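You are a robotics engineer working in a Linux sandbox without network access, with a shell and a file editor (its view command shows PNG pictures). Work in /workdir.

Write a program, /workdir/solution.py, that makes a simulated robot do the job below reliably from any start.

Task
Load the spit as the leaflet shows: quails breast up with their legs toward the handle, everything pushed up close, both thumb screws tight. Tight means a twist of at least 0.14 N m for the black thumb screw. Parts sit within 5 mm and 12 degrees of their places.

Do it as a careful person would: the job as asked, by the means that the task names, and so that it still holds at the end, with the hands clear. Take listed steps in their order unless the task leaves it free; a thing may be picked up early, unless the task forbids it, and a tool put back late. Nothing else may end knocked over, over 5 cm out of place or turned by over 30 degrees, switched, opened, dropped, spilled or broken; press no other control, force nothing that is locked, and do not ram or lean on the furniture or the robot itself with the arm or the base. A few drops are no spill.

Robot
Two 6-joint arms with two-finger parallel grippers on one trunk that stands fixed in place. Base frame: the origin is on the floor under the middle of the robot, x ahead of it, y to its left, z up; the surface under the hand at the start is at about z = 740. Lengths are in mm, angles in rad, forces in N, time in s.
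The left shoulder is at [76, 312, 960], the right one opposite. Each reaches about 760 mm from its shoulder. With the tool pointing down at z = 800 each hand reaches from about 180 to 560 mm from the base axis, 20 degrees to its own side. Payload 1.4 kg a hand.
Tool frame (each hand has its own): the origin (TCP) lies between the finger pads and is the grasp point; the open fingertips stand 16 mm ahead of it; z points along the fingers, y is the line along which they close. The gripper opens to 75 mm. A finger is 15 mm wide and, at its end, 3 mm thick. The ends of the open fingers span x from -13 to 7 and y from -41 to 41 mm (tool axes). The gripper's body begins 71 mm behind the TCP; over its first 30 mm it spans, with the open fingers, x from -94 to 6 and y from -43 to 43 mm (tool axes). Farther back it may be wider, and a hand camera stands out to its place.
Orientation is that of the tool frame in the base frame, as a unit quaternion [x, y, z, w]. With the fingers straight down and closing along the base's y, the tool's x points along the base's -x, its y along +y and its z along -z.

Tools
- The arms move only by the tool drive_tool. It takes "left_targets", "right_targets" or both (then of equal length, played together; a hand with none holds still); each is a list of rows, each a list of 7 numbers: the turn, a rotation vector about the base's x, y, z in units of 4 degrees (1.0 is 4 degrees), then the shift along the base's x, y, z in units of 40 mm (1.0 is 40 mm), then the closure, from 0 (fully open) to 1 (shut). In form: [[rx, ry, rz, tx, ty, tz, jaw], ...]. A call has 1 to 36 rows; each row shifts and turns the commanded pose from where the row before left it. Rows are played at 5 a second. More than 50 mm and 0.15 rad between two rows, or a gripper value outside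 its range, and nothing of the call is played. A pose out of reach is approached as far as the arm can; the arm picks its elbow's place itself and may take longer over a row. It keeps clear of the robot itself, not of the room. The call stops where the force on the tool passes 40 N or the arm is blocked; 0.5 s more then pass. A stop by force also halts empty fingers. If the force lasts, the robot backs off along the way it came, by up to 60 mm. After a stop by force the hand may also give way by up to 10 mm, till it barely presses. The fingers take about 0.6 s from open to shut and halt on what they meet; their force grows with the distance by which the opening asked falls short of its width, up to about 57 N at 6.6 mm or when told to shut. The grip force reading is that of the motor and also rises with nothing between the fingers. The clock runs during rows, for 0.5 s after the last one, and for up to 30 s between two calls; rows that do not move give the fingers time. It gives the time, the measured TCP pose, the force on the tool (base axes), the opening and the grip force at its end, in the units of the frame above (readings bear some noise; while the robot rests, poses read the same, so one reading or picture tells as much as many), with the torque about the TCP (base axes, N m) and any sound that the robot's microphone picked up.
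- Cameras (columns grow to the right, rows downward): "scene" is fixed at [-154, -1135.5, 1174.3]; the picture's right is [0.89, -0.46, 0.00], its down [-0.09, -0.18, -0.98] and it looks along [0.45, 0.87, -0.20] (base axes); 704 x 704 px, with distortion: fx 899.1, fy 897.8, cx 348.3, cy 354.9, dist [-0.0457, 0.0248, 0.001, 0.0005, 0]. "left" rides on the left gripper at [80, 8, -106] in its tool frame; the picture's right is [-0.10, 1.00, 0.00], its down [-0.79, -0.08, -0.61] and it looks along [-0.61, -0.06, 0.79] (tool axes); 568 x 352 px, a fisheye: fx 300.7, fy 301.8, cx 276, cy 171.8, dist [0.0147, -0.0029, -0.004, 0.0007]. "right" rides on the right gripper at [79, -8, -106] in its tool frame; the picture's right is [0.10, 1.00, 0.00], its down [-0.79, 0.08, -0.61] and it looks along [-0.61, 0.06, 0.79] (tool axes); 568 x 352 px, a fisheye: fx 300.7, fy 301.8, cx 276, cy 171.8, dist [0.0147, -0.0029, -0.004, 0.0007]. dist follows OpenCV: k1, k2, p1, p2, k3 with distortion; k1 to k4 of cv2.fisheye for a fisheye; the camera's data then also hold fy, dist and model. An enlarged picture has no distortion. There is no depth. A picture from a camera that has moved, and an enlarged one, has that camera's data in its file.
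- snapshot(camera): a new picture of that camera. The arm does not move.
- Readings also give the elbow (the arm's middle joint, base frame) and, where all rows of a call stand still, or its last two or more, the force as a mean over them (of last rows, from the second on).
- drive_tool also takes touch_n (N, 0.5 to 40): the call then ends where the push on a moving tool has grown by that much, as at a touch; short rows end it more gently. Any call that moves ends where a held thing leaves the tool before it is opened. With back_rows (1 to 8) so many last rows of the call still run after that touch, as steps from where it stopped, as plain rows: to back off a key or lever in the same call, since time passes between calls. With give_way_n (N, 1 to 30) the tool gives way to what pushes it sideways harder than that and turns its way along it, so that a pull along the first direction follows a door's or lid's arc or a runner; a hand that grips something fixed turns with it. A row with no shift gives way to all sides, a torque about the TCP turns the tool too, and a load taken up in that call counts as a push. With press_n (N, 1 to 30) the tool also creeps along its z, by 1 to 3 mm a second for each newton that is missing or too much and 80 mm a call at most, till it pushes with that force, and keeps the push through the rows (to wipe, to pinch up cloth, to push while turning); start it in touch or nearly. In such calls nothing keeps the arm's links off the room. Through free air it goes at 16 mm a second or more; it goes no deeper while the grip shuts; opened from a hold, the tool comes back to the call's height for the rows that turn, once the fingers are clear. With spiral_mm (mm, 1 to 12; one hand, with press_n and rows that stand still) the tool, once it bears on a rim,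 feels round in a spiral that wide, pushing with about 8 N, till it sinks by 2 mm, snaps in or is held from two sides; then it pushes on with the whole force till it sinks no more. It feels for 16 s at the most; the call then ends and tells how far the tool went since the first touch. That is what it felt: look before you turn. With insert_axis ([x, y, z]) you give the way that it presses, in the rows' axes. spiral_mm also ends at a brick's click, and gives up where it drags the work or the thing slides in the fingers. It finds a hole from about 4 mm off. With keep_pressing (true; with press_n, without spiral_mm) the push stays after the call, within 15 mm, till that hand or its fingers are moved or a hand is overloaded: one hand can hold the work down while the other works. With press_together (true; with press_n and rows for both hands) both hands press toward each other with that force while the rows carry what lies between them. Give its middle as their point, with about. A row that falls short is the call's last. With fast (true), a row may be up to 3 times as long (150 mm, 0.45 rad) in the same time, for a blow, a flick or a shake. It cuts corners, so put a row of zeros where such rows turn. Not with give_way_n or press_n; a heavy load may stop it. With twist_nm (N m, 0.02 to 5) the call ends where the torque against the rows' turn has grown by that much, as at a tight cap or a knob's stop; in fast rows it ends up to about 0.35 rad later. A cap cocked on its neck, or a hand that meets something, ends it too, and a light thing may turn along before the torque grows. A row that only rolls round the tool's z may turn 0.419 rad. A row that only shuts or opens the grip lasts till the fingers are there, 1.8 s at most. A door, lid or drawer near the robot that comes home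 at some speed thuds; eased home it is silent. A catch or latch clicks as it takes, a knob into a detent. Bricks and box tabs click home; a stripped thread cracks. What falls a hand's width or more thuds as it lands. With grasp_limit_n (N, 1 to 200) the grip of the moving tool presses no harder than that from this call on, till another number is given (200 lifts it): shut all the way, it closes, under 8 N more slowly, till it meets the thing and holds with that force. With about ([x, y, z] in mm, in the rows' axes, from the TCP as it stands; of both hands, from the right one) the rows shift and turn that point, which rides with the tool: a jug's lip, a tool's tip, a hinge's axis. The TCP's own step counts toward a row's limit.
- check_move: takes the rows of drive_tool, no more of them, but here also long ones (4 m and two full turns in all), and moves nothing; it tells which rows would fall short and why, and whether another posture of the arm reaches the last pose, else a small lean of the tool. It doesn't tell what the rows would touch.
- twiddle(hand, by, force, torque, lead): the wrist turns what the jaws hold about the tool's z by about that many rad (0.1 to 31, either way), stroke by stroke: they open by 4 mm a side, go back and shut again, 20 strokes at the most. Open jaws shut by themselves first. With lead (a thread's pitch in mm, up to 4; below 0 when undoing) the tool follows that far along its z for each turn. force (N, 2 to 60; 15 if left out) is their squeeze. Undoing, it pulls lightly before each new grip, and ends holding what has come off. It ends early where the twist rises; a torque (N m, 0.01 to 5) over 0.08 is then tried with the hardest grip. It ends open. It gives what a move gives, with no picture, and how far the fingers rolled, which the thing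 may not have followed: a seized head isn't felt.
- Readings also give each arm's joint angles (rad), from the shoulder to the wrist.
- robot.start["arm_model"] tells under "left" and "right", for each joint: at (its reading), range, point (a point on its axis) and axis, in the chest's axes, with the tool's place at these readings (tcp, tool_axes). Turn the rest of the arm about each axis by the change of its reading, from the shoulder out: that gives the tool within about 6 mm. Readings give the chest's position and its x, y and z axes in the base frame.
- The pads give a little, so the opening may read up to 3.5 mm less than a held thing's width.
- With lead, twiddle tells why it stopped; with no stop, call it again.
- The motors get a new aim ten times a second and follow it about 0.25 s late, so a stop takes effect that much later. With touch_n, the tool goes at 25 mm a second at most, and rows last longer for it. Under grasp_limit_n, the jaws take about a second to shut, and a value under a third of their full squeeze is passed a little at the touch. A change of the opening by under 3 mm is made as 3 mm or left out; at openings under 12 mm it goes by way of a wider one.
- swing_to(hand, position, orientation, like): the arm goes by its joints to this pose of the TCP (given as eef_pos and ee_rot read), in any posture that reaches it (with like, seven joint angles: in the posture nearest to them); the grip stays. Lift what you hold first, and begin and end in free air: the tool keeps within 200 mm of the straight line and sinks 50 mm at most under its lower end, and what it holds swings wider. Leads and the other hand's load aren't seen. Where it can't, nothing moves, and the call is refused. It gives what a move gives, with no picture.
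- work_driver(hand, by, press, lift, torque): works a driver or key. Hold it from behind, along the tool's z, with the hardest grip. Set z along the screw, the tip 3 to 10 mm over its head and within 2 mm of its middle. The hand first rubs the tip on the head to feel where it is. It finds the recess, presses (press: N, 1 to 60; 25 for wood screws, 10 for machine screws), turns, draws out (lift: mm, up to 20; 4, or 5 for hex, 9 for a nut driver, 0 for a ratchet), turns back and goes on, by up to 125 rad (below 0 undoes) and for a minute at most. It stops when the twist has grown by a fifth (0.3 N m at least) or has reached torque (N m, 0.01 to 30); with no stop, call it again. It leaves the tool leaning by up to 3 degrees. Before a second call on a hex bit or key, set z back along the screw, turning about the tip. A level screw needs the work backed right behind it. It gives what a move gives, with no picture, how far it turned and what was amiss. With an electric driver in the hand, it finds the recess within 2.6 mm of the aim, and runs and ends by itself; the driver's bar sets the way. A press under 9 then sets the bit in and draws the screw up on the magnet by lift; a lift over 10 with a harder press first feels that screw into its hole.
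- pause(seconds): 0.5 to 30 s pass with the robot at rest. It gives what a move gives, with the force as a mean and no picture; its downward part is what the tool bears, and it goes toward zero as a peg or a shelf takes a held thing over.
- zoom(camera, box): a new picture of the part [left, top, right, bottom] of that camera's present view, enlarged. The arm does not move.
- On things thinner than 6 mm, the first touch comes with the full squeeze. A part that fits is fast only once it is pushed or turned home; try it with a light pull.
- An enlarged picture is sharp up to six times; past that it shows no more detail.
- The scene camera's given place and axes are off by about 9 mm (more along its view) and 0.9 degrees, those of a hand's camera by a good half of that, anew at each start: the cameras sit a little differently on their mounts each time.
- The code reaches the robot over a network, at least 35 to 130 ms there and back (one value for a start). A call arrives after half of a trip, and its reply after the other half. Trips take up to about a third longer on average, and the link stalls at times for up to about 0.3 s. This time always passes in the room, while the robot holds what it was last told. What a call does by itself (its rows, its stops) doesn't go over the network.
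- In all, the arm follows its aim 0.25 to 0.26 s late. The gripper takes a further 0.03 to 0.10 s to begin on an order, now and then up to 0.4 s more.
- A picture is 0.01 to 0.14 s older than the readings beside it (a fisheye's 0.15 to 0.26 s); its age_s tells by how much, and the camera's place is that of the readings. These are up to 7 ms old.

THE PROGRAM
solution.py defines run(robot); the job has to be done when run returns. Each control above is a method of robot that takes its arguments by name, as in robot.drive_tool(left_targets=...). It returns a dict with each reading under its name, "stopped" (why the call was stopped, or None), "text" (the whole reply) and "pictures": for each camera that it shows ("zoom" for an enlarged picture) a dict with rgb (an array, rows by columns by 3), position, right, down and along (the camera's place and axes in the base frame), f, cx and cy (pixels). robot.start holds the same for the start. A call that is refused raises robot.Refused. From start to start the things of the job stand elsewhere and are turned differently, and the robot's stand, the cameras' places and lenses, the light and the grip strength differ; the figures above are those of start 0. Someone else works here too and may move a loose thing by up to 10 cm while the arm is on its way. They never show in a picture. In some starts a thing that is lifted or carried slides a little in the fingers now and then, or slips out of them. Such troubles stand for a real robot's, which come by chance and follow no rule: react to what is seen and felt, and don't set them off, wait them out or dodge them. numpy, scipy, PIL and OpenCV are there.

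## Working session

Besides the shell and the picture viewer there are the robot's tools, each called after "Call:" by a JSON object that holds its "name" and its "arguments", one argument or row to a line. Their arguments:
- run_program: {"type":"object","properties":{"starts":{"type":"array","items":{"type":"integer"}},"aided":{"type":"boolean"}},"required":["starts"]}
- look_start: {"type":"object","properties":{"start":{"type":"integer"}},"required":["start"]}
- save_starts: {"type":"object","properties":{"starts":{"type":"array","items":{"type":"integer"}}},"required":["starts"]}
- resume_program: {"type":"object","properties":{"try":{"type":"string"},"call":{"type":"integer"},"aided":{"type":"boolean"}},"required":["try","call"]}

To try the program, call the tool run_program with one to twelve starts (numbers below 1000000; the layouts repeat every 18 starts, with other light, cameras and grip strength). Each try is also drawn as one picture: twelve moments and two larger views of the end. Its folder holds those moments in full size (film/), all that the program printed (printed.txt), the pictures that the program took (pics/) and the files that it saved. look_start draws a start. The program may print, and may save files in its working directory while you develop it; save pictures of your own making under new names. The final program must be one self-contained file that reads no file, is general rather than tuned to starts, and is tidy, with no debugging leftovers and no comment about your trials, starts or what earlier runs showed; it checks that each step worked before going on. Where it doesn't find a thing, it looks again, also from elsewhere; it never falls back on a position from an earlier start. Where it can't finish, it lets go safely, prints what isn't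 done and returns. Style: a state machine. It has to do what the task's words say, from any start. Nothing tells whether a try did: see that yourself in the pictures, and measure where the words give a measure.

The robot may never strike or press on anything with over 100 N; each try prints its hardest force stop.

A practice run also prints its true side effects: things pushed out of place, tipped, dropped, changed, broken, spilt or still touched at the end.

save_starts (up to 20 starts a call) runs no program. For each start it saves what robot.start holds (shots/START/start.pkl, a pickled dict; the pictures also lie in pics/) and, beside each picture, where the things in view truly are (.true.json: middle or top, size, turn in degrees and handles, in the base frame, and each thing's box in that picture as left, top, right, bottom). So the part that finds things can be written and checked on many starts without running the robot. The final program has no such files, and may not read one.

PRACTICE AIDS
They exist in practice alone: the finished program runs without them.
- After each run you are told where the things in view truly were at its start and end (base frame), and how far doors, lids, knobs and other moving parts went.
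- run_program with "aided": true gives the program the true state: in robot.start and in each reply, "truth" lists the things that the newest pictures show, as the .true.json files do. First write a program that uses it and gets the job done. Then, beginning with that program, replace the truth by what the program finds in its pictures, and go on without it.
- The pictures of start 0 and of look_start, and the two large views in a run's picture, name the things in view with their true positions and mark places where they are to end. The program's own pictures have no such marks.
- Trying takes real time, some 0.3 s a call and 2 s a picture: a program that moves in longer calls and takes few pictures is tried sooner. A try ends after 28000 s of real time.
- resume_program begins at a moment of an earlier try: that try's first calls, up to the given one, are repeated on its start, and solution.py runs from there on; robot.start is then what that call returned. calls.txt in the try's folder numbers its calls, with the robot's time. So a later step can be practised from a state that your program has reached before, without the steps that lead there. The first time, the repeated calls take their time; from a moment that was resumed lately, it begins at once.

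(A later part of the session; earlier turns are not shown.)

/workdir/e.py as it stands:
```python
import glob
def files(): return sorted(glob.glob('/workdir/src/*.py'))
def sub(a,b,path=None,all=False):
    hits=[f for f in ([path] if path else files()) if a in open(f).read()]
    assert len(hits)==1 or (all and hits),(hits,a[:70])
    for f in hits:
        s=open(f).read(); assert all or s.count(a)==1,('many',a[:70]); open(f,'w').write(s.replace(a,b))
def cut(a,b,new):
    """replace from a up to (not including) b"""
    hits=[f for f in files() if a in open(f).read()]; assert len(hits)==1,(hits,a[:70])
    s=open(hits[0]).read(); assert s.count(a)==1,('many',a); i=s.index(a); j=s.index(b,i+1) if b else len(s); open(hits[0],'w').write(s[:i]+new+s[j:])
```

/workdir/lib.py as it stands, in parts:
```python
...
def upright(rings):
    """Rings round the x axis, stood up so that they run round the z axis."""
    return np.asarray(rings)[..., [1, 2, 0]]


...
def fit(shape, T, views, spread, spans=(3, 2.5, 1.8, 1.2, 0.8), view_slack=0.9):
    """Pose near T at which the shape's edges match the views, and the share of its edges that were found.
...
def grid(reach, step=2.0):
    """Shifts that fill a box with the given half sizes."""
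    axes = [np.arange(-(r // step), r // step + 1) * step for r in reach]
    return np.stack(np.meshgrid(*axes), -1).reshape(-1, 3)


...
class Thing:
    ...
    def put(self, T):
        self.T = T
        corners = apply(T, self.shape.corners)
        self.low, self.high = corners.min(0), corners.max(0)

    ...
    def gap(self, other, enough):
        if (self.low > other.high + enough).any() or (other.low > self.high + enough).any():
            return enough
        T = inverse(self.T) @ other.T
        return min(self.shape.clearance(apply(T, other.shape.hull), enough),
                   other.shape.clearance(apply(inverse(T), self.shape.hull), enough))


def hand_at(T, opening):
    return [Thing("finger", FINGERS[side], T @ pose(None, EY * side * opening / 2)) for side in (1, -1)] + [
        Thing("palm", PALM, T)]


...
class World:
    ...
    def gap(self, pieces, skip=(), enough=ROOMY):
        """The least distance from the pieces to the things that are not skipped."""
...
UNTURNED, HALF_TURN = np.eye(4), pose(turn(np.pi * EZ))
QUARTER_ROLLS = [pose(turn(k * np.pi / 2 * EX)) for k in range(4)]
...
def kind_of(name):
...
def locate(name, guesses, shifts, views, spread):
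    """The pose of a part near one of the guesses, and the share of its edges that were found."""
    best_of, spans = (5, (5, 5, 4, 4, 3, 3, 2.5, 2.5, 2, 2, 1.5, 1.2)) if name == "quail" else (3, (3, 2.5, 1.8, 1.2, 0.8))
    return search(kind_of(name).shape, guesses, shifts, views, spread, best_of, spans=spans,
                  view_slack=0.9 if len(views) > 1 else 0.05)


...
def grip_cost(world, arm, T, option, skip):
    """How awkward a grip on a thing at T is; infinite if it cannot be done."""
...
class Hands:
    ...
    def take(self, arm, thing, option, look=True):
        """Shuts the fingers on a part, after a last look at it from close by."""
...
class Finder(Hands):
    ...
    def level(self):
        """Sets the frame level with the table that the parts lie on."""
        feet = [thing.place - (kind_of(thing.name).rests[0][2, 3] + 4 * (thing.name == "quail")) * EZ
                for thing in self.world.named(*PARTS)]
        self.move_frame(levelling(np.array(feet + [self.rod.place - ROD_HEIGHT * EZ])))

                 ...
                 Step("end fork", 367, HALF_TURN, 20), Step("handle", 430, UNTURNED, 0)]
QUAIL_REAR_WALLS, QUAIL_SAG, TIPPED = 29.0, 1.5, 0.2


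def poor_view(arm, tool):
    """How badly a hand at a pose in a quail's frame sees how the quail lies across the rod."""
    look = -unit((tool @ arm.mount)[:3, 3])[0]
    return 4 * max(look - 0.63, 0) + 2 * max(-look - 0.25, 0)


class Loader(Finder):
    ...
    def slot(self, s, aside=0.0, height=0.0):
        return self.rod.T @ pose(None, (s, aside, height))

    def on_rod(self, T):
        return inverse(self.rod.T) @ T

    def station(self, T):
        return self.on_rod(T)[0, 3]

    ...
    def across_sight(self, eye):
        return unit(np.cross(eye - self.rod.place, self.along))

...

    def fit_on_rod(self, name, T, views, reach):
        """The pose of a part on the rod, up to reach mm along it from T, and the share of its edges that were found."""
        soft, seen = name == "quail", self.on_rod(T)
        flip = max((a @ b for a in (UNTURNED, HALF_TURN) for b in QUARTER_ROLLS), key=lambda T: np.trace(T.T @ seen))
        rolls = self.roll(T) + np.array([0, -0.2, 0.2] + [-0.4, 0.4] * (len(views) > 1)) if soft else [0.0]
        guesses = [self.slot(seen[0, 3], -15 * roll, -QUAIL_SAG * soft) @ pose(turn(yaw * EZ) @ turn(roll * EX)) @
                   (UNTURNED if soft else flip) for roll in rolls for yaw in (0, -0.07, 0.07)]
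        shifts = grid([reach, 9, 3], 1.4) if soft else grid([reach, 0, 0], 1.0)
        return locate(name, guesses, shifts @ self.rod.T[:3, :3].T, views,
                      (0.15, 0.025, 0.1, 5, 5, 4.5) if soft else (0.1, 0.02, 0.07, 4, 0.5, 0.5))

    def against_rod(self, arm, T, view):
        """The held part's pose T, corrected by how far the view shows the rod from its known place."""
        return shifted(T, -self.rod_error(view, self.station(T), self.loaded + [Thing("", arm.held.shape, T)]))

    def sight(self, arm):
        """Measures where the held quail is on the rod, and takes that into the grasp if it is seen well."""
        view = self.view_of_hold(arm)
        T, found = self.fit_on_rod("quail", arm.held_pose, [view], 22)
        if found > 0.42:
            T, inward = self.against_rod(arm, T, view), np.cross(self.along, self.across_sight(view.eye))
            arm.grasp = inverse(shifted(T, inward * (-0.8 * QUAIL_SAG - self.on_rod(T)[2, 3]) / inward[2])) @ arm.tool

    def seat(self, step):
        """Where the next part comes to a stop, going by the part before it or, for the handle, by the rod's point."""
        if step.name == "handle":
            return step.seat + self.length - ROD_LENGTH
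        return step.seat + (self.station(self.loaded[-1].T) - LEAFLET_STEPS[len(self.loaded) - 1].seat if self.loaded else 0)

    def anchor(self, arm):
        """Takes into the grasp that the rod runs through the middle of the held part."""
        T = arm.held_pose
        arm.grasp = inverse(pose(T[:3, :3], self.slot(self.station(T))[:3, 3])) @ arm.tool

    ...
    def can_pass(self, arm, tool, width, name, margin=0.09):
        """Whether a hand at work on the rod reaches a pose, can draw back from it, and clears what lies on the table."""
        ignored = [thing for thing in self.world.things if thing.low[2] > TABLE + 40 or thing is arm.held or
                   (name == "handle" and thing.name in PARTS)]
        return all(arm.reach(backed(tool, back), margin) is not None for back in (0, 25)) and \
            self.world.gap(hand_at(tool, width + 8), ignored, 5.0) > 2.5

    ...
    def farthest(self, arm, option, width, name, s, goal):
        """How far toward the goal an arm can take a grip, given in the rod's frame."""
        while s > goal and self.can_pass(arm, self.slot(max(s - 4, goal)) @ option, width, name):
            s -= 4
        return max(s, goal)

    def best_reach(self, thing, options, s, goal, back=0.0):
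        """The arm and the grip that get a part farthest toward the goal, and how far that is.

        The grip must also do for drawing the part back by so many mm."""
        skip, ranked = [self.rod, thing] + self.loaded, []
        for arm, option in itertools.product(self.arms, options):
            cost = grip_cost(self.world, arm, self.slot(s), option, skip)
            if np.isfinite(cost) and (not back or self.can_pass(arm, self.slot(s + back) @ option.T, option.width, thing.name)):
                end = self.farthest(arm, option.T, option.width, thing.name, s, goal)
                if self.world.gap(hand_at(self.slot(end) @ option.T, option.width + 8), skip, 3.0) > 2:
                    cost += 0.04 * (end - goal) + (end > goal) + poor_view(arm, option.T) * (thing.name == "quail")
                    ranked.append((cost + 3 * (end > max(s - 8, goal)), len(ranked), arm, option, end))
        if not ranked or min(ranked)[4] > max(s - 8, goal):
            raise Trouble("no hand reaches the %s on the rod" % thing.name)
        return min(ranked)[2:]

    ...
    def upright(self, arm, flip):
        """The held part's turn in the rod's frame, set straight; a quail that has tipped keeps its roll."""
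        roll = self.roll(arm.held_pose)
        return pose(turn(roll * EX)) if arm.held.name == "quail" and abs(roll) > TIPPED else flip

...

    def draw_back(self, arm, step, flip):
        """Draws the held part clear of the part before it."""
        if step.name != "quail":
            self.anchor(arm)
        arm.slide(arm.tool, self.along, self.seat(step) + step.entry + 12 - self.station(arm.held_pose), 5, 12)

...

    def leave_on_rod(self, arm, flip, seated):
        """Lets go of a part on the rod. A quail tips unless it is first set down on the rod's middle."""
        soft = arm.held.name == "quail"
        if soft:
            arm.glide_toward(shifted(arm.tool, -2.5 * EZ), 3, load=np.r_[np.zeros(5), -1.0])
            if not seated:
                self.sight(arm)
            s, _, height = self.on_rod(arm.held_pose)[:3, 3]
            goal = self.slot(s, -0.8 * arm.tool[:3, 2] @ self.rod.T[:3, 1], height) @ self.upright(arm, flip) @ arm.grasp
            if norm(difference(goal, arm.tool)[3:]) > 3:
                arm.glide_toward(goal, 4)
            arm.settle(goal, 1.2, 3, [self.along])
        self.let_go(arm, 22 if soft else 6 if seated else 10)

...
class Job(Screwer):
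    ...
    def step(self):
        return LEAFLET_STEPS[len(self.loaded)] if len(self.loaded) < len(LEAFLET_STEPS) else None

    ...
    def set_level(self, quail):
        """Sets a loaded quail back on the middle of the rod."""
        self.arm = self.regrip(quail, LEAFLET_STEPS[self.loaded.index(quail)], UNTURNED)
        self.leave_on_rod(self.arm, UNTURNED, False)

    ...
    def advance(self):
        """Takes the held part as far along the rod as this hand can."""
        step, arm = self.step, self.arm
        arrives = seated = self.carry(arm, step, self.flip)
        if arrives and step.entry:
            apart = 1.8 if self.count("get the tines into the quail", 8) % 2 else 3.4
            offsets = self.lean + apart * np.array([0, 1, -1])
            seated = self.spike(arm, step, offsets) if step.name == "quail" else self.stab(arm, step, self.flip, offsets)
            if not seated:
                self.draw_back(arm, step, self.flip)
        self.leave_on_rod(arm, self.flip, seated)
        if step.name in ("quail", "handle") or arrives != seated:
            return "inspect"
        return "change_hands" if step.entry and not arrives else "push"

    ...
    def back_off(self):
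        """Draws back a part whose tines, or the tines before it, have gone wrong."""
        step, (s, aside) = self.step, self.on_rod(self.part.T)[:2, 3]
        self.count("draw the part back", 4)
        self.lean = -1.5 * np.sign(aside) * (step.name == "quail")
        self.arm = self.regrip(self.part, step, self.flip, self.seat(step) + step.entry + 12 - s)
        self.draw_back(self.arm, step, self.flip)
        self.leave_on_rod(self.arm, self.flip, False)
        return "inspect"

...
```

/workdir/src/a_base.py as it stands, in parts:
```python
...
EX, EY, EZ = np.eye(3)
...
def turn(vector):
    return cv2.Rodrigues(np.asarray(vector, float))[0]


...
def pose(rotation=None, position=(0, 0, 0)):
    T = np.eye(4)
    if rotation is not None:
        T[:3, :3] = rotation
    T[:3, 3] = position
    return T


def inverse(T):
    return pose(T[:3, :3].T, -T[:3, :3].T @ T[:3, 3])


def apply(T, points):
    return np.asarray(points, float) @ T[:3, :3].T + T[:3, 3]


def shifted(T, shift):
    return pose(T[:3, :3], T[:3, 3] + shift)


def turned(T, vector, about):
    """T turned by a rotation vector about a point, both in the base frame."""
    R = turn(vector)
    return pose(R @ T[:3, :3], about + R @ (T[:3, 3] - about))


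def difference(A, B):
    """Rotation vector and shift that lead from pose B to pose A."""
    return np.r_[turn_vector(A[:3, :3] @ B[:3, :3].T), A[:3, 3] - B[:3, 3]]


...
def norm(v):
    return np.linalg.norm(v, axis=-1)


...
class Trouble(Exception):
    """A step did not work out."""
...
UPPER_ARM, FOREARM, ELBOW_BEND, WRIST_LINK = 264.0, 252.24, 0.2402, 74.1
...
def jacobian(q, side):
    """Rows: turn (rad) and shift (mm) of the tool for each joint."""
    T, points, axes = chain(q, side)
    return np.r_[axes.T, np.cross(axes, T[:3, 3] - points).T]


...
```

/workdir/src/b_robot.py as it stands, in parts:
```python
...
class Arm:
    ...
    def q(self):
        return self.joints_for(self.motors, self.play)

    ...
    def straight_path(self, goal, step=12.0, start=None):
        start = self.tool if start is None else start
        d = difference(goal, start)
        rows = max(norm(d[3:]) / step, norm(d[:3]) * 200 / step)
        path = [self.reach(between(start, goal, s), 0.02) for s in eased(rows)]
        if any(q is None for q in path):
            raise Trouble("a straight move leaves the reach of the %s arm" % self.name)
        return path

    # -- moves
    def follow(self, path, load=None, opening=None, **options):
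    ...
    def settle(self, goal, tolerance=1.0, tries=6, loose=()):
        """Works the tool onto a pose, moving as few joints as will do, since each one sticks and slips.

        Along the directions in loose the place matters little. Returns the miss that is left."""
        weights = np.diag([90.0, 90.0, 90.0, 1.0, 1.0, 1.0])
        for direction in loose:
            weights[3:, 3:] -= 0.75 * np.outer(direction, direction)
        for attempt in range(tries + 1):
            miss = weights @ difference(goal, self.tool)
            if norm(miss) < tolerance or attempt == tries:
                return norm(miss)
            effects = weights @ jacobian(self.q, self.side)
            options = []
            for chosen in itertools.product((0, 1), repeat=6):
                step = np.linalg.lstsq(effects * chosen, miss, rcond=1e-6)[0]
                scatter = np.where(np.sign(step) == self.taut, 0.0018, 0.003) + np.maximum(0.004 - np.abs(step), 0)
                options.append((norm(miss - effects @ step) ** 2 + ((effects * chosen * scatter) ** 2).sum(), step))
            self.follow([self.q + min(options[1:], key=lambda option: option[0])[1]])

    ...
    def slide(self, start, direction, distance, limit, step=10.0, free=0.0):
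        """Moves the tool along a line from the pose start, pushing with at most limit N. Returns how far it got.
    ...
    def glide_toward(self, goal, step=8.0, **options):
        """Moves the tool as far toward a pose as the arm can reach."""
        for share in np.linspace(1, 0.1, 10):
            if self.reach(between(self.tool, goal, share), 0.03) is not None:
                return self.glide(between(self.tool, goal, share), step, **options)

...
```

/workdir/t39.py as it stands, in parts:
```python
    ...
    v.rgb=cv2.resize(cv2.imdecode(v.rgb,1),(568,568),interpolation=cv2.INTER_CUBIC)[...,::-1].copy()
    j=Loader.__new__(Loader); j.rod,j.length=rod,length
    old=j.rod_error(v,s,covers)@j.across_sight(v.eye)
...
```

```bash
cd /workdir && sed -i 's/^    j=Loader.__new__/    v.blind=np.unpackbits(v.blind)[:568*568].reshape(568,568)>0\n&/' t39.py && timeout 300 python3 t39.py
```

```text
046_start15 191 bearing [0.2 0.5 8. ] 0.69 0.34 8.0 0.80 0.67
046_start15 368 quail [-0.8 -5.5  0.2] 0.55 0.10 0.2 0.60 0.17
046_start15 539 quail [ 1.2  0.2 -2. ] 0.74 0.03 -2.2 0.81 0.02
046_start9 370 quail [1.2 0.  1.8] 0.69 0.32 7.5 0.78 0.10
046_start9 385 quail [ 2.4  0.  -2.2] 0.48 0.13 -2.2 0.63 0.22
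046_start9 446 quail [ 0.3 -5.5  0.2] 0.61 0.01 -7.0 0.66 0.06
047_start10 427 quail [2.1 3.  3. ] 0.74 0.56 -1.0 0.71 0.01
047_start10 441 quail [ 5.   5.5 -4.5] 0.49 0.18 -4.5 0.59 0.32
047_start11 652 quail [0.9 0.  6.8] 0.66 0.01 -3.2 0.74 0.10
047_start11 666 quail [ 1.6  1.2 -1.8] 0.69 0.01 -1.8 0.83 0.42
047_start14 198 bearing [1.5 1.5 1.5] 0.68 0.10 7.8 0.71 0.02
047_start16 522 quail [ 0.3 -3.  -3. ] 0.61 0.02 -3.0 0.66 0.08
047_start27 675 quail [1.1 0.  1.5] 0.49 0.23 -6.8 0.56 0.02
047_start27 912 quail [1.2 0.  1. ] 0.46 0.13 -2.2 0.54 0.18
047_start27 1062 quail [0.8 0.8 1. ] 0.79 0.61 4.5 0.81 0.08
047_start27 1556 handle [0.6 0.  0.5] 0.85 0.15 6.0 0.88 0.05
047_start27 1825 handle [0.2 0.  6.5] 0.70 0.25 6.5 0.85 0.12
047_start3 898 quail [4.6 0.  4.2] 0.52 0.24 4.2 0.60 0.16
047_start3 1094 quail [0.4 1.  0.5] 0.62 0.17 8.0 0.75 0.15
047_start3 1107 quail [3.6 0.  4.2] 0.46 0.17 4.2 0.53 0.09
047_start3 1756 handle [-1. -3. -8.] 0.85 0.25 -6.2 0.87 0.22
047_start5 416 quail [ 0.1  0.5 -0.5] 0.56 0.13 -8.0 0.69 0.11
047_start5 427 quail [1.5 2.2 2.2] 0.70 0.12 -5.5 0.76 0.10
047_start5 656 quail [1.2 0.  1. ] 0.62 0.03 5.5 0.77 0.15
047_start5 839 quail [ 1.5  1.7 -6.2] 0.76 0.20 -6.2 0.82 0.35
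047_start5 870 quail [0.8 1.  1. ] 0.77 0.30 -8.0 0.77 0.01
047_start8 376 quail [0.5 0.  8. ] 0.82 0.18 8.0 0.87 0.14
047_start8 387 quail [0.9 4.8 8. ] 0.68 0.01 8.0 0.77 0.04
047_start8 778 quail [1.  0.8 6. ] 0.65 0.02 6.0 0.76 0.09
047_start8 819 quail [ 0.7 -0.8 -0.8] 0.79 0.39 -6.2 0.69 0.06
047_start8 848 quail [0.7 1.  1. ] 0.76 0.04 -4.5 0.84 0.23
047_start8 880 quail [1.  0.5 0.5] 0.91 0.28 6.0 0.94 0.07
1 [0.4 0.9 1.2 1.5 4. ] 6
2 [0.4 0.8 1.2 1.8 7.5] 13
5 [0.4 1.  2.6 6.  7.9] 29
[0.8 1.3 1.7 2.4 3.7] [ 0.   0.  70.3 81. ] [ 0.   0.  31.5 73.5]
```

```bash
cd /workdir && cat > ed9.py <<'E'
from e import *
# settle: bounded steps, judged by the true kinematics
sub('''                step = np.linalg.lstsq(effects * chosen, miss, rcond=1e-6)[0]
''','''                step = np.linalg.lstsq(effects * chosen, miss, rcond=1e-6)[0]
                step /= max(1, np.abs(step).max() / 0.09, -step[2] / max(q[2] - ELBOW_BEND - 0.22, 1e-3))
''')
sub('''                options.append((norm(miss - effects @ step) ** 2 + ((effects * chosen * scatter) ** 2).sum(), step))
            self.follow([self.q + min''','''                options.append((norm(miss - effects @ step) ** 2 + ((effects * chosen * scatter) ** 2).sum(), step))
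            self.follow([q + min''')
sub('''            effects = weights @ jacobian(self.q, self.side)
            options = []
''','''            q, options = self.q, []
            effects = weights @ jacobian(q, self.side)
''')
sub('''        if any(q is None for q in path):
            raise Trouble("a straight move leaves the reach of the %s arm" % self.name)
        return path
''','''        path = list(itertools.dropwhile(lambda q: q is None, path))
        if not path or any(q is None for q in path):
            raise Trouble("a straight move leaves the reach of the %s arm" % self.name)
        return path
''')
sub('''    return 4 * max(look - 0.63, 0) + 2 * max(-look - 0.25, 0)
''','''    return 4 * max(look - 0.63, 0) + 2 * max(-look - 0.25, 0) + 4 * max(abs(np.arctan2(tool[1, 2], -tool[2, 2])) - 0.87, 0)


def rolled(angle):
    return pose(turn(angle * EX))
''')
sub('''QUAIL_REAR_WALLS, QUAIL_SAG, TIPPED = 29.0, 1.5, 0.2
''','''QUAIL_REAR_WALLS, QUAIL_SAG, QUAIL_MIDDLE = 29.0, 1.5, 4.5 * EZ
TIPPED, WEDGED = 0.2, 0.49  # Off the rod's middle a quail rolls until its slot wedges on the rod.
''')
cut('''    def fit_on_rod(''','''    def against_rod(''','''    def fit_on_rod(self, name, T, views, reach):
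        """The pose of a part on the rod, up to reach mm along it from T, and the share of its edges that were found."""
        seen, axes, yaws = self.on_rod(T), self.rod.T[:3, :3].T, [pose(turn(yaw * EZ)) for yaw in (0, -0.07, 0.07)]
        if name != "quail":
            flip = max((a @ b for a in (UNTURNED, HALF_TURN) for b in QUARTER_ROLLS), key=lambda T: np.trace(T.T @ seen))
            return locate(name, [self.slot(seen[0, 3]) @ yaw @ flip for yaw in yaws], grid([reach, 0, 0], 1.0) @ axes, views,
                          (0.1, 0.02, 0.07, 4, 0.5, 0.5))
        near, far, fits = self.roll(T) + np.array([0, -0.2, 0.2]), np.array([0, -WEDGED, WEDGED]), []
        for rolls in (near, far) if len(views) == 1 else (np.r_[near, far],):
            if not any(found > 0.46 for _, found in fits):
                guesses = [self.slot(seen[0, 3], -10 * roll, -QUAIL_SAG) @ yaw @ rolled(roll) for roll in rolls for yaw in yaws]
                fits.append(locate(name, guesses, grid([reach, 9, 3], 1.4) @ axes, views, (0.15, 0.025, 0.1, 5, 5, 4.5)))
        return max(fits, key=lambda fit: fit[1] + 0.05 * (fit is fits[0]))

''')
cut('''        if found > 0.42:
            T, inward''','''    def seat(''','''        if found > 0.42:
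            T, inward = self.against_rod(arm, T, view), np.cross(self.along, self.across_sight(view.eye))
            T = turned(T, (np.clip(self.roll(T), -WEDGED, WEDGED) - self.roll(T)) * self.along, apply(T, QUAIL_MIDDLE))
            T = shifted(T, inward * (inward @ difference(arm.held_pose, T)[3:]))  # One view tells little of depth,
            sag, slant = 0.8 * QUAIL_SAG * (abs(self.roll(T)) < TIPPED), inward @ T[:3, 2]  # but the rod is in the slot.
            miss = apply(inverse(T), self.slot(self.station(T))[:3, 3])[2] - sag
            arm.grasp = inverse(shifted(T, inward * miss * slant / max(slant ** 2, 0.4))) @ arm.tool

''')
cut('''    def best_reach(''','''    def draw_back(''','''    def least_roll(self, arm, s, roll, grasp, width):
        """The roll to which a hand can bring a quail on the rod back toward level."""
        return next((share * roll for share in (0, 0.25, 0.5, 0.7)
                     if self.can_pass(arm, self.slot(s) @ rolled(share * roll) @ grasp, width, "quail", 0.06)), roll)

    def best_reach(self, thing, options, s, goal, back=0.0, roll=0.0):
        """The arm and the grip that get a part farthest toward the goal, and how far that is.

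        The grip must also do for drawing the part back by so many mm, and for undoing a roll."""
        skip, ranked = [self.rod, thing] + self.loaded, []
        for arm, option in itertools.product(self.arms, options):
            cost, grasp = grip_cost(self.world, arm, self.slot(s), option, skip), rolled(-roll) @ option.T
            left = self.least_roll(arm, s, roll, grasp, option.width) if roll and np.isfinite(cost) else 0.0
            tool = rolled(left) @ grasp
            if np.isfinite(cost) and abs(left) <= 0.8 * abs(roll) and \\
                    (not back or self.can_pass(arm, self.slot(s + back) @ tool, option.width, thing.name)):
                end = self.farthest(arm, tool, option.width, thing.name, s, goal)
                if self.world.gap(hand_at(self.slot(end) @ tool, option.width + 8), skip, 3.0) > 2 and \\
                        (roll or end <= max(s - 8, goal)):
                    cost += 0.04 * (end - goal) + (end > goal) + poor_view(arm, tool) * (thing.name == "quail")
                    ranked.append((cost + 6 * abs(left), len(ranked), arm, option, end))
        if not ranked:
            raise Trouble("no hand reaches the %s on the rod" % thing.name)
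        return min(ranked)[2:]

    def regrip(self, thing, step, flip, back=0.0):
        """Takes hold of a part that is on the rod; returns the arm."""
        s, options = self.station(thing.T), kind_of(step.name).mounts
        if step.name != "quail":
            arm, option, _ = self.best_reach(thing, options, s, min(s, step.seat - 6), back)
            thing.put(self.slot(s) @ flip)
            self.take(arm, thing, option._replace(T=inverse(flip) @ option.T, spare=18 if s > step.seat + 22 else 9), look=False)
            arm.grasp = inverse(flip) @ option.T
            return arm
        roll = self.roll(thing.T) * (abs(self.roll(thing.T)) > TIPPED)
        options = options + [option._replace(T=rolled(roll) @ option.T) for option in options if roll]
        arm, option, _ = self.best_reach(thing, options, s, min(s, step.seat - 6), back, roll)
        tool = shifted(self.slot(0) @ option.T, apply(thing.T, QUAIL_MIDDLE) - apply(self.rod.T, QUAIL_MIDDLE))
        self.take(arm, thing, option._replace(T=inverse(thing.T) @ tool, spare=18))
        self.sight(arm)
        self.roll_back(arm)
        return arm

    def roll_back(self, arm):
        """Rolls a held quail that has tipped back toward level, as far as the hand can, and onto the rod's middle."""
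        s, roll = self.station(arm.held_pose), self.roll(arm.held_pose)
        if abs(roll) > 0.5 * TIPPED:
            arm.glide_toward(self.slot(s) @ rolled(self.least_roll(arm, s, roll, arm.grasp, arm.width)) @ arm.grasp, 10)
            self.sight(arm)

    def carry(self, arm, step, flip):
        """Takes the held part along the rod; tells whether this hand can go on to its seat."""
        soft, s = step.name == "quail", self.station(arm.held_pose)
        if soft:
            flip = rolled(self.least_roll(arm, s, self.roll(arm.held_pose), arm.grasp, arm.width))
        else:
            self.anchor(arm)
        end = self.farthest(arm, flip @ arm.grasp, arm.width, step.name, s, step.seat - 6)
        stop = max(end, self.seat(step) + (step.entry + 8 if step.entry else -6 if step.name == "handle" else 16))
        if s > stop + 3:
            arm.slide(self.slot(s, 0, -QUAIL_SAG * soft) @ flip @ arm.grasp, -self.along, s - stop, 6, free=s - step.seat)
        if soft:
            self.roll_back(arm)
            end = self.farthest(arm, arm.grasp, arm.width, step.name, stop, step.seat - 6)
            if abs(self.roll(arm.held_pose)) > TIPPED or (s > stop + 30 and poor_view(arm, arm.grasp) > 0.4):
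                return False
        return end <= step.seat + (-2 if soft else 6) and self.station(arm.held_pose) < stop + 10

''')
sub('''            s, _, height = self.on_rod(arm.held_pose)[:3, 3]
            goal = self.slot(s, -0.8 * arm.tool[:3, 2] @ self.rod.T[:3, 1], height) @ self.upright(arm, flip) @ arm.grasp
            if norm(difference(goal, arm.tool)[3:]) > 3:
                arm.glide_toward(goal, 4)
''','''            s, _, height = self.on_rod(arm.held_pose)[:3, 3]
            roll = self.least_roll(arm, s, self.roll(arm.held_pose), arm.grasp, arm.width)
            goal = self.slot(s, -0.8 * arm.tool[:3, 2] @ self.rod.T[:3, 1], height) @ rolled(roll) @ arm.grasp
            if norm(difference(goal, arm.tool)[3:]) > 1.8:
                arm.glide_toward(shifted(goal, 2 * EZ), 4)
''')
sub('def leave_on_rod(self, arm, flip, seated)','def leave_on_rod(self, arm, seated)')
sub('self.leave_on_rod(self.arm, UNTURNED, False)','self.leave_on_rod(self.arm, False)')
sub('self.leave_on_rod(self.arm, self.flip, False)','self.leave_on_rod(self.arm, False)')
sub('self.leave_on_rod(arm, self.flip, seated)','self.leave_on_rod(arm, seated)')
E
python3 ed9.py; a=$(grep "STATE fetch handle" runs/047_start27/log.txt | head -1 | awk '{print $1}'); ./L 047 27 $a $((a+200)) 150 | grep -v "CHECK\|best_mount"
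```

```text
1200 STATE clear handle
1200 STATE fetch handle
1206   observe handle 0.53 [625.6 -558.7 754.0] y-22.3 r[0.1 -0.2 0.1] d[2.4 -0.6 0.2] TRUE [626, -556, 753] y158 t0
1206   transfer right c1.1 [-6.0 -0.3 10.6] x[-44.5 1.0 -36.1] z[36.1 1.3 -44.5] to [400.0 -130.0 753.3] x[57.3 0.0 0.0] z[0.0 0.0 57.3] 0.0s
1210   take handle 0.62 [624.1 -557.7 752.0] y-22.5 r[-0.0 0.2 -0.2] d[-1.8 0.4 -1.6] TRUE [626, -556, 753] y158 t0
1213   took right handle 25.7 [-6.0 -0.3 10.6] x[-44.5 1.0 -36.1] z[36.1 1.3 -44.5]
1221   slide right 4.1/9.0 r[0.4 -0.6 -0.0] d[2.4 0.3 0.0] 25.6
1221   let_go handle [270.6 -133.1 -64.9] x[0.1 57.3 0.6] z[0.4 -0.6 57.3]
1231   observe handle 0.67 [399.4 -130.0 756.7] y-0.0 r[0.7 -0.2 -0.0] d[-3.1 -0.4 3.4] TRUE [402, -130, 753] y-180 t0
1235   take handle 0.62 [401.1 -131.8 755.7] y-0.2 r[-0.2 -0.2 -0.2] d[1.7 -1.8 1.0] TRUE [402, -130, 753] y-180 t0
1240   settle miss 2.0 r[-0.4 0.3 -0.5] d[-1.1 -1.2 0.4] take
1241   took right handle 25.9 [5.3 0.0 8.6] x[-54.7 0.0 -16.9] z[16.9 0.0 -54.7]
1244   check_hold handle 0.51 [399.1 -133.7 778.1] y-1.4 r[0.1 -0.7 -1.1] d[0.2 -0.9 0.4] TRUE [399, -135, 776] y179 t1
1245 STATE mount handle
1249   check_hold handle 0.48 [533.1 -365.8 821.0] y-89.6 r[-0.3 0.2 0.1] d[-0.1 -0.1 0.2] TRUE [537, -363, 820] y91 t1
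1249   rod_error [0.0 0.0 0.0]
1255   slide right 6.2/32.0 r[-0.8 -0.2 0.1] d[1.0 -0.1 -0.6] 25.9
1257   slide right 6.8/5.9 r[0.1 -0.1 -0.1] d[0.3 -0.0 -1.9] 25.9
1260   check_hold handle 0.48 [534.4 -364.9 819.2] y-90.0 r[0.1 0.5 0.1] d[0.3 -0.0 0.2] TRUE [538, -362, 818] y90 t1
1260   rod_error [0.0 0.0 0.0]
1267   slide right 5.4/32.0 r[-0.7 0.2 0.0] d[-0.4 -0.2 0.0] 25.9
1268   slide right 4.1/5.1 r[0.7 -0.2 -0.0] d[0.9 0.0 -0.4] 25.9
1271   check_hold handle 0.53 [536.1 -366.3 821.4] y-90.0 r[-0.3 -0.1 0.1] d[-0.0 0.0 -0.1] TRUE [540, -363, 821] y90 t0
1271   rod_error [0.0 0.0 0.0]
1276   slide right 5.4/32.0 r[-0.2 -0.0 -0.1] d[0.9 -0.7 0.0] 25.9
1277   slide right 4.7/4.7 r[0.0 -0.1 0.0] d[0.3 0.0 -0.0] 25.9
1277 TROUBLE Trouble the handle does not go onto the rod ['_run_module_as_main', '_run_code', '<module>', 'mount', 'thread']
1277 STATE recover handle
1286   slide right 17.1/19.0 r[0.1 -0.2 0.0] d[0.9 0.4 0.0] 25.9
1286   let_go handle [273.6 -133.7 -65.4] x[1.2 57.3 0.5] z[-40.4 0.5 40.6]
1299   observe handle 0.61 [400.0 -134.2 757.2] y-1.2 r[0.1 -0.1 -0.2] d[-1.1 -3.8 1.8] TRUE [402, -133, 753] y179 t0
1300 STATE clear handle
1300 STATE fetch handle
1306   observe handle 0.67 [401.3 -135.0 758.4] y-0.8 r[-0.0 0.0 0.5] d[1.4 -3.0 1.9] TRUE [402, -133, 753] y179 t0
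1306   transfer right c0.8 [0.7 -5.4 10.9] x[-57.0 2.8 -5.7] z[6.3 25.3 -51.0] to [365.0 -130.0 754.1] x[57.3 0.0 0.0] z[0.0 11.4 56.2] 0.1s
1310   take handle 0.62 [403.7 -133.1 756.4] y-1.0 r[0.0 -0.2 -0.4] d[2.3 0.6 2.1] TRUE [402, -133, 753] y179 t0
1313   took right handle 27.6 [0.7 -5.4 10.9] x[-57.0 2.8 -5.7] z[6.3 25.3 -51.0]
1320   slide right 5.8/9.0 r[0.3 -0.1 -0.1] d[1.2 0.9 0.0] 27.6
1320   let_go handle [270.0 -169.4 -65.9] x[0.2 57.3 0.1] z[-11.1 -0.0 56.2]
1330   observe handle 0.53 [364.9 -130.2 756.1] y0.1 r[-0.5 0.3 0.2] d[-1.3 -1.4 2.8] TRUE [365, -130, 753] y-180 t45
1334   take handle 0.57 [365.7 -129.3 755.2] y0.1 r[0.5 -0.0 -0.1] d[0.8 0.9 0.8] TRUE [365, -130, 753] y-180 t45
1338   took right handle 26.1 [8.0 0.0 9.0] x[-57.3 0.0 0.0] z[0.0 0.0 -57.3]
1341   check_hold handle 0.54 [364.6 -130.4 776.5] y0.4 r[0.7 -0.7 0.2] d[0.6 0.1 0.3] TRUE [364, -131, 774] y-180 t45
1342 STATE mount handle
1346   check_hold handle 0.57 [537.3 -365.8 824.5] y-89.7 r[-0.1 0.5 -0.0] d[-0.0 0.0 0.3] TRUE [540, -361, 823] y90 t45
1346   rod_error [0.0 0.0 0.0]
1355   slide right 4.9/32.0 r[-1.2 -0.0 -0.5] d[-0.6 -0.9 0.1] 26.1
1357   slide right 4.0/3.9 r[-0.1 0.2 -0.1] d[-1.0 -0.0 -0.6] 26.1
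1360   check_hold handle 0.56 [535.0 -364.1 820.8] y-89.9 r[-0.2 -0.5 0.0] d[-0.0 0.0 -0.4] TRUE [539, -361, 820] y90 t45
1360   rod_error [0.0 0.0 0.0]
1368   slide right 4.6/32.0 r[-1.1 0.3 0.5] d[0.1 -0.7 -0.8] 26.1
1370   slide right 3.7/3.7 r[-0.3 -0.2 0.1] d[0.3 0.0 1.1] 26.1
1373   check_hold handle 0.53 [535.9 -365.5 823.6] y-89.8 r[0.0 0.4 0.0] d[-0.1 -0.0 0.4] TRUE [540, -361, 823] y90 t45
1373   rod_error [0.0 0.0 0.0]
1380   slide right 4.8/32.0 r[-1.3 -0.1 -0.5] d[0.2 -0.5 -4.0] 26.1
1382   slide right 4.3/4.0 r[-0.2 0.0 -0.2] d[-0.5 -0.0 0.4] 26.1
1382 TROUBLE Trouble the handle does not go onto the rod ['_run_module_as_main', '_run_code', '<module>', 'mount', 'thread']
1382 STATE recover handle
1392   slide right 17.2/19.0 r[0.0 0.0 -0.1] d[0.4 -0.3 0.0] 26.1
1392   let_go handle [270.8 -168.9 -65.6] x[-0.3 57.3 0.0] z[-40.3 -0.2 40.7]
```

```bash
cd /workdir && a=$(grep "STATE set_screw" runs/047_start3/log.txt | head -1 | awk '{print $1}'); ./L 047 3 $((a-5)) 3000 165 | grep -v "CHECK\|best_mount\|azimuth\|measure_screw" | head -90
```

```text
1815   took left screw 23.5 [-5.0 0.0 9.8] x[51.1 0.0 26.0] z[26.0 0.0 -51.1]
1818   check_hold screw 0.58 [350.9 158.9 775.8] y41.2 r[-0.0 1.0 -0.6] d[-2.3 -0.4 -1.1] TRUE [367, 170, 775] y131 t90
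1819 STATE set_screw screw
1828   find_boss end fork 0.57 [535.0 202.8 818.3] y-89.0 r[0.1 0.0 -0.0] d[1.9 1.1 -2.6] TRUE [541, 187, 824] y-90 t0
1828   boss [534.8 202.6 839.3] tip [532.2 204.9 857.2] tool [524.9 213.1 893.8]
1829   check_hold screw 0.81 [533.3 205.2 891.3] y-93.1 r[0.2 0.1 -0.1] d[-0.1 -0.7 -0.7] TRUE [539, 206, 878] y-149 t0
1835   settle miss 0.9 r[0.2 0.2 -0.1] d[-0.7 0.2 -1.0] insert
1840   slide left 3.2/8.5 r[0.1 -0.4 -0.0] d[1.2 -0.0 0.6] 23.5
1842   check_hold screw 0.83 [536.2 202.4 873.7] y32.5 r[0.2 -0.2 0.0] d[0.0 -0.0 -0.3] TRUE [542, 203, 860] y-149 t0
1842   find_boss end fork 0.60 [535.3 204.3 819.4] y-88.9 r[-0.6 0.0 0.1] d[0.3 1.4 -1.5] TRUE [541, 187, 825] y-90 t3
1842   boss [535.4 204.2 840.4] tip [536.4 202.5 839.7] tool [527.5 210.4 876.3]
1849   settle miss 1.1 r[-0.3 0.3 -0.1] d[-0.9 -0.2 1.0] insert
1854   slide left 2.1/8.5 r[0.2 -1.0 0.3] d[3.6 1.4 0.3] 23.5
1856   check_hold screw 0.85 [538.5 205.1 874.8] y13.7 r[0.2 -0.1 0.1] d[-0.0 -0.0 -0.2] TRUE [544, 206, 861] y-149 t1
1856   find_boss end fork 0.52 [534.1 206.5 821.2] y-88.9 r[-0.3 -0.0 0.1] d[-1.9 0.3 0.3] TRUE [541, 187, 825] y-90 t5
1856   boss [534.1 206.4 842.2] tip [538.8 205.2 840.8] tool [529.5 213.3 877.3]
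1864   slide left 3.6/8.5 r[0.2 -0.8 -0.0] d[1.9 0.1 0.7] 23.5
1866   check_hold screw 0.81 [539.0 202.0 874.2] y27.7 r[0.1 -0.0 0.1] d[-0.0 -0.0 -0.2] TRUE [544, 203, 860] y-149 t1
1866   find_boss end fork 0.35 [534.8 206.6 821.5] y-88.8 r[-0.3 -0.0 0.2] d[-2.0 1.0 0.6] TRUE [541, 187, 825] y-90 t10
1866   boss [534.8 206.5 842.5] tip [539.3 202.1 840.2] tool [529.9 210.4 876.7]
1873   settle miss 2.7 r[0.4 -0.1 0.4] d[1.0 2.2 3.0] insert
1879   slide left 4.8/8.5 r[-0.3 -0.5 -0.0] d[2.1 0.3 0.0] 23.5
1884   slide left 1.6/4.3 r[-0.3 -0.4 -0.4] d[-0.2 -1.3 1.6] 23.5
1886   check_hold screw 0.76 [538.8 202.2 872.5] y-45.6 r[0.1 -0.3 -0.0] d[0.0 0.1 -0.1] TRUE [544, 204, 859] y-150 t1
1886   find_boss end fork 0.29 [535.0 205.6 820.8] y-88.8 r[-0.0 0.0 0.1] d[-1.0 1.2 -0.1] TRUE [541, 187, 825] y-90 t10
1886 TROUBLE Trouble the end fork's boss is not seen ['<module>', 'set_screw', '<genexpr>', 'insert', 'find_boss']
1887 STATE recover screw
1896   slide left 14.7/19.0 r[0.2 -0.1 -0.2] d[-1.0 0.8 0.0] 23.4
1896   let_go screw [78.5 -184.1 -67.6] x[-37.5 43.3 0.2] z[0.5 0.3 57.3]
1909   observe screw 0.72 [350.4 161.2 753.8] y41.8 r[-0.0 -0.7 0.6] d[1.9 1.1 1.5] TRUE [366, 172, 752] y132 t90
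1910 STATE clear screw
1910 STATE fetch screw
1916   observe screw 0.56 [350.7 160.7 754.3] y39.4 r[0.1 2.2 -2.5] d[-0.1 -0.5 0.6] TRUE [366, 172, 752] y132 t90
1920   take screw 0.86 [349.6 158.3 753.7] y42.3 r[-0.1 -0.9 2.9] d[-2.3 -1.2 -0.7] TRUE [366, 172, 752] y132 t90
1924   took left screw 23.4 [-6.4 0.0 8.9] x[46.6 0.0 33.3] z[33.3 0.0 -46.6]
1927   check_hold screw 0.80 [349.6 159.7 775.3] y42.8 r[0.1 0.4 0.5] d[0.3 -0.5 -1.3] TRUE [366, 172, 774] y133 t90
1928 STATE set_screw screw
1937   find_boss end fork 0.52 [534.9 204.3 818.5] y-89.1 r[-0.5 0.1 -0.1] d[0.4 1.1 -2.3] TRUE [541, 187, 824] y-90 t0
1937   boss [535.0 204.1 839.5] tip [531.5 204.9 854.4] tool [523.9 209.7 895.5]
1938   check_hold screw 0.87 [532.1 204.7 888.4] y-148.0 r[0.1 0.1 0.3] d[0.0 -0.0 -0.4] TRUE [538, 205, 875] y-139 t1
1944   settle miss 1.9 r[0.3 -0.5 0.4] d[1.4 0.6 -0.9] insert
1950   slide left 6.1/8.5 r[-0.1 -0.1 0.1] d[-0.3 0.7 -0.0] 23.4
1955   slide left 1.5/2.9 r[-0.0 0.0 0.1] d[0.1 0.7 0.6] 23.4
1957   check_hold screw 0.88 [535.1 205.3 869.5] y-159.6 r[0.1 -0.3 0.1] d[0.1 -0.1 -0.3] TRUE [541, 205, 857] y-139 t0
1957   find_boss end fork 0.65 [534.0 206.2 818.9] y-88.9 r[0.2 0.0 0.1] d[-1.6 0.2 -2.0] TRUE [541, 187, 824] y-90 t0
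1957   boss [533.8 206.1 839.9] tip [535.0 205.2 835.6] tool [526.5 210.3 876.7]
1957   let_go screw [32.8 1.5 48.7] x[0.4 -0.2 -57.3] z[-32.1 -47.5 -0.0]
1961 STATE turn_screw screw
1971   sunk 3.5 [535.1 202.3 869.4] x[-0.8 0.7 -57.3] z[-47.7 31.8 1.0] [535.0 202.4 817.9] x[0.1 -57.3 -0.1] z[0.1 -0.1 57.3] TRUE [541, 205, 857] y-139 t0
1971   swing left [-10.9 0.0 1.6] x[8.6 -0.0 56.7] z[56.7 0.0 -8.6] (np.float64(-5.301437602932776), np.float64(-8.050331174823844)) 0.3s
1979   stroke r[-0.2 -0.1 -157.0] d[0.4 3.5 0.8] [7.0 -1.0 3.0] 23.7 None
1987   stroke r[-0.3 0.2 -157.2] d[1.4 3.2 -0.1] [1.0 -5.0 3.0] 23.7 None
1995   stroke r[-0.3 0.3 -158.0] d[0.4 2.5 0.2] [2.0 -4.0 6.0] 23.8 None
2001   settle miss 3.1 r[0.5 -0.8 -0.0] d[2.7 -0.3 1.9] turn_knob
2003   stroke r[0.6 0.3 -157.0] d[-1.3 1.7 -0.1] [-2.0 1.0 8.0] 23.8 None
2010   stroke r[0.2 0.2 -157.3] d[1.0 3.1 0.7] [1.0 -3.0 7.0] 23.7 None
2016   stroke r[0.1 -0.0 -157.2] d[1.2 4.8 -1.1] [3.0 -5.0 5.0] 23.7 None
2023   stroke r[-0.4 -0.1 -157.1] d[0.4 2.5 0.7] [7.0 -2.0 6.0] 23.8 None
2031   stroke r[0.0 0.0 -157.2] d[1.4 2.3 -0.4] [1.0 -5.0 5.0] 23.8 None
2037   settle miss 3.9 r[0.5 0.5 -0.2] d[-3.4 1.1 -4.0] turn_knob
2037 TROUBLE Trouble the fingers do not get round the knob ['_run_module_as_main', '_run_code', '<module>', 'turn_screw', 'turn_knob', 'failure']
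2037 STATE recover screw
2049   sunk 6.3 [534.7 204.8 868.0] x[-1.0 -0.3 -57.3] z[-47.7 31.8 0.6] [535.3 204.6 819.2] x[-1.4 -57.3 -0.3] z[-0.8 -0.2 57.3] TRUE [540, 204, 854] y46 t0
2050 STATE turn_screw screw
2059   sunk 6.5 [534.3 204.6 868.6] x[-0.6 -0.1 -57.3] z[-47.7 31.8 0.5] [535.3 204.7 820.1] x[-2.0 -57.3 -0.3] z[-0.8 -0.3 57.3] TRUE [540, 204, 854] y46 t0
2059   swing left [-10.9 0.0 1.6] x[8.6 -0.0 56.7] z[56.7 0.0 -8.6] (np.float64(-5.301437602932776), np.float64(-8.050331174823844)) 0.4s
2066   settle miss 3.5 r[-1.0 -0.9 -0.0] d[2.2 -0.9 6.1] turn_knob
2066 TROUBLE Trouble the fingers do not get round the knob ['_run_module_as_main', '_run_code', '<module>', 'turn_screw', 'turn_knob', 'failure']
2066 STATE recover screw
2078   sunk 7.6 [534.1 204.0 868.8] x[-0.8 0.0 -57.3] z[-47.7 31.8 0.7] [534.0 203.6 821.5] x[-0.6 -57.3 -0.2] z[-1.0 -0.2 57.3] TRUE [540, 204, 854] y64 t0
2079 STATE turn_screw screw
2088   sunk 6.5 [534.4 203.9 869.1] x[-0.4 0.2 -57.3] z[-47.7 31.8 0.5] [534.4 204.2 820.6] x[-0.4 -57.3 -0.3] z[0.1 -0.3 57.3] TRUE [540, 204, 854] y64 t0
2088   swing left [-9.7 0.0 5.3] x[27.5 -0.0 50.3] z[50.3 0.0 -27.5] (np.float64(-5.105088062083414), np.float64(-7.853981633974483)) 0.7s
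2095   settle miss 4.2 r[-0.4 0.6 0.1] d[-3.6 1.5 -3.1] turn_knob
2095 TROUBLE Trouble the fingers do not get round the knob ['_run_module_as_main', '_run_code', '<module>', 'turn_screw', 'turn_knob', 'failure']
2095 STATE recover screw
2107   sunk 7.8 [533.7 204.5 867.6] x[-1.1 -0.2 -57.3] z[-47.7 31.8 0.8] [533.2 204.6 820.4] x[0.2 -57.3 -0.3] z[0.6 -0.3 57.3] TRUE [540, 204, 854] y64 t0
2108 STATE turn_screw screw
2117   sunk 8.1 [533.1 204.1 868.5] x[-0.8 -0.1 -57.3] z[-47.7 31.8 0.6] [532.6 203.9 821.6] x[0.1 -57.3 -0.2] z[0.3 -0.2 57.3] TRUE [540, 204, 854] y64 t0
2117   swing left [-10.9 0.0 1.6] x[8.6 -0.0 56.7] z[56.7 0.0 -8.6] (np.float64(-5.6941366846315), np.float64(-8.246680715673207)) 0.6s
2124   settle miss 4.1 r[0.3 0.6 0.2] d[-3.5 0.8 -6.0] turn_knob
2124 TROUBLE Trouble the fingers do not get round the knob ['_run_module_as_main', '_run_code', '<module>', 'turn_screw', 'turn_knob', 'failure']
2124 SPENT 6074 346.095133028 {'swing_to': array([4.0, 3.9, 3.0]), 'pause': array([395.0, 574.3, 160825.0]), 'snapshot': array([71.0, 98.2, 0.0]), 'drive_tool': arra
```

```bash
cd /workdir && cat > LG <<'E'
#!/bin/bash
awk -v a=$3 -v b=$4 '$1>=a && $1<=b' /workdir/runs/$1_start$2/lag.txt | python3 -c "
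import sys,numpy as np
f=lambda r:' '.join('%5.0f'%x for x in r*1e3)
print('call'.ljust(14),'wanted'.ljust(37),'moved'.ljust(37),'aim-motors')
for l in sys.stdin:
    w=l.split(); b,m,a,way,g,q,st=np.array(w[5:47],float).reshape(7,6)
    print(w[0],w[47][:8].ljust(8),f(g-q+m-b),'|',f(m-b),'|',f(a-m))
"
E
chmod +x LG; ./LG 047 3 2059 2067; ./LG 047 3 2088 2096;  ./LG 047 3 2118 2124; awk '$1==2066' runs/047_start3/lag.txt | cut -d' ' -f12-17
```

```text
call           wanted                                moved                                 aim-motors
2061 travel     -43   328  -497   284  -117  -643 |   -41   309  -458   256  -113  -642 |    -5    59   -71    46   -14    -8
2062 glide      -10    13    89   -97    -4   -10 |   -13    -1    88   -91   -20   -16 |    -1    66   -12    -9     3    -1
2063 settle       0    14     0    -6    12     7 |     0     0     0    -1     4     4 |    -1    77   -12   -13    35    22
2064 settle       0    15     0    -6     8     0 |     0     1     0    -4     0     0 |    -1    76   -12   -15    40    22
2065 settle       0    12     0     0     8     4 |     0    -1     1     0     0     2 |    -1    76   -13   -15    49    24
2066 settle       0    12     0    -0     8     0 |    -1     0     2    -9     0     0 |    -0    75   -15    -6    50    24
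call           wanted                                moved                                 aim-motors
2090 travel     112   243  -312   198   249  -309 |   112   218  -274   176   248  -308 |   -10    64   -42     7    20    -8
2091 glide      -37    27    62   -99    -0   -35 |   -40    31    77  -107     2   -34 |    -8    48   -18    -5    18   -10
2092 settle       0   -14     0    -6   -11    -6 |     0   -13    18   -15    -4    -6 |    -8   -16   -36     1   -21    -9
2093 settle       0    -8    -0    -7    -7     0 |    -2   -13     0   -11   -12    -7 |    -6   -12   -36     1   -15    -2
2094 settle       0     9     0     0     0     0 |     0     6     5    -9     0     0 |    -6    53   -41    10   -15    -2
2095 settle       2    15   -36    43     0    10 |     2     7   -11    34     0    13 |    -8    60   -77    50   -15    15
call           wanted                                moved                                 aim-motors
2119 travel     -42   328  -500   230  -153 -1029 |   -40   309  -461   207  -152 -1028 |    -4    59   -74    48   -13    -8
2120 glide       -8    24    70   -92    -1    -7 |    -5    11   106  -108    -4   -11 |    -7    64   -50    16    -9    -4
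2121 settle      -4     5   -17     0     0     0 |    -2     8    -1     0     0     0 |    -8    55   -69    16    -9    -4
2122 settle       0     0   -17    -0     9     7 |    -1     0    -2     0    11     9 |    -7    55   -70    16    20    15
2123 settle       0     0   -15     0    -7     0 |     0     0     0     0    -5     2 |    -7    55   -70    15   -12    13
2124 settle       0     0   -15     0     0     0 |     0     0     0     0     0     0 |    -7    55   -69    15   -12    13
0.1330 0.9080 0.8620 1.2510 1.6460 1.1540
```

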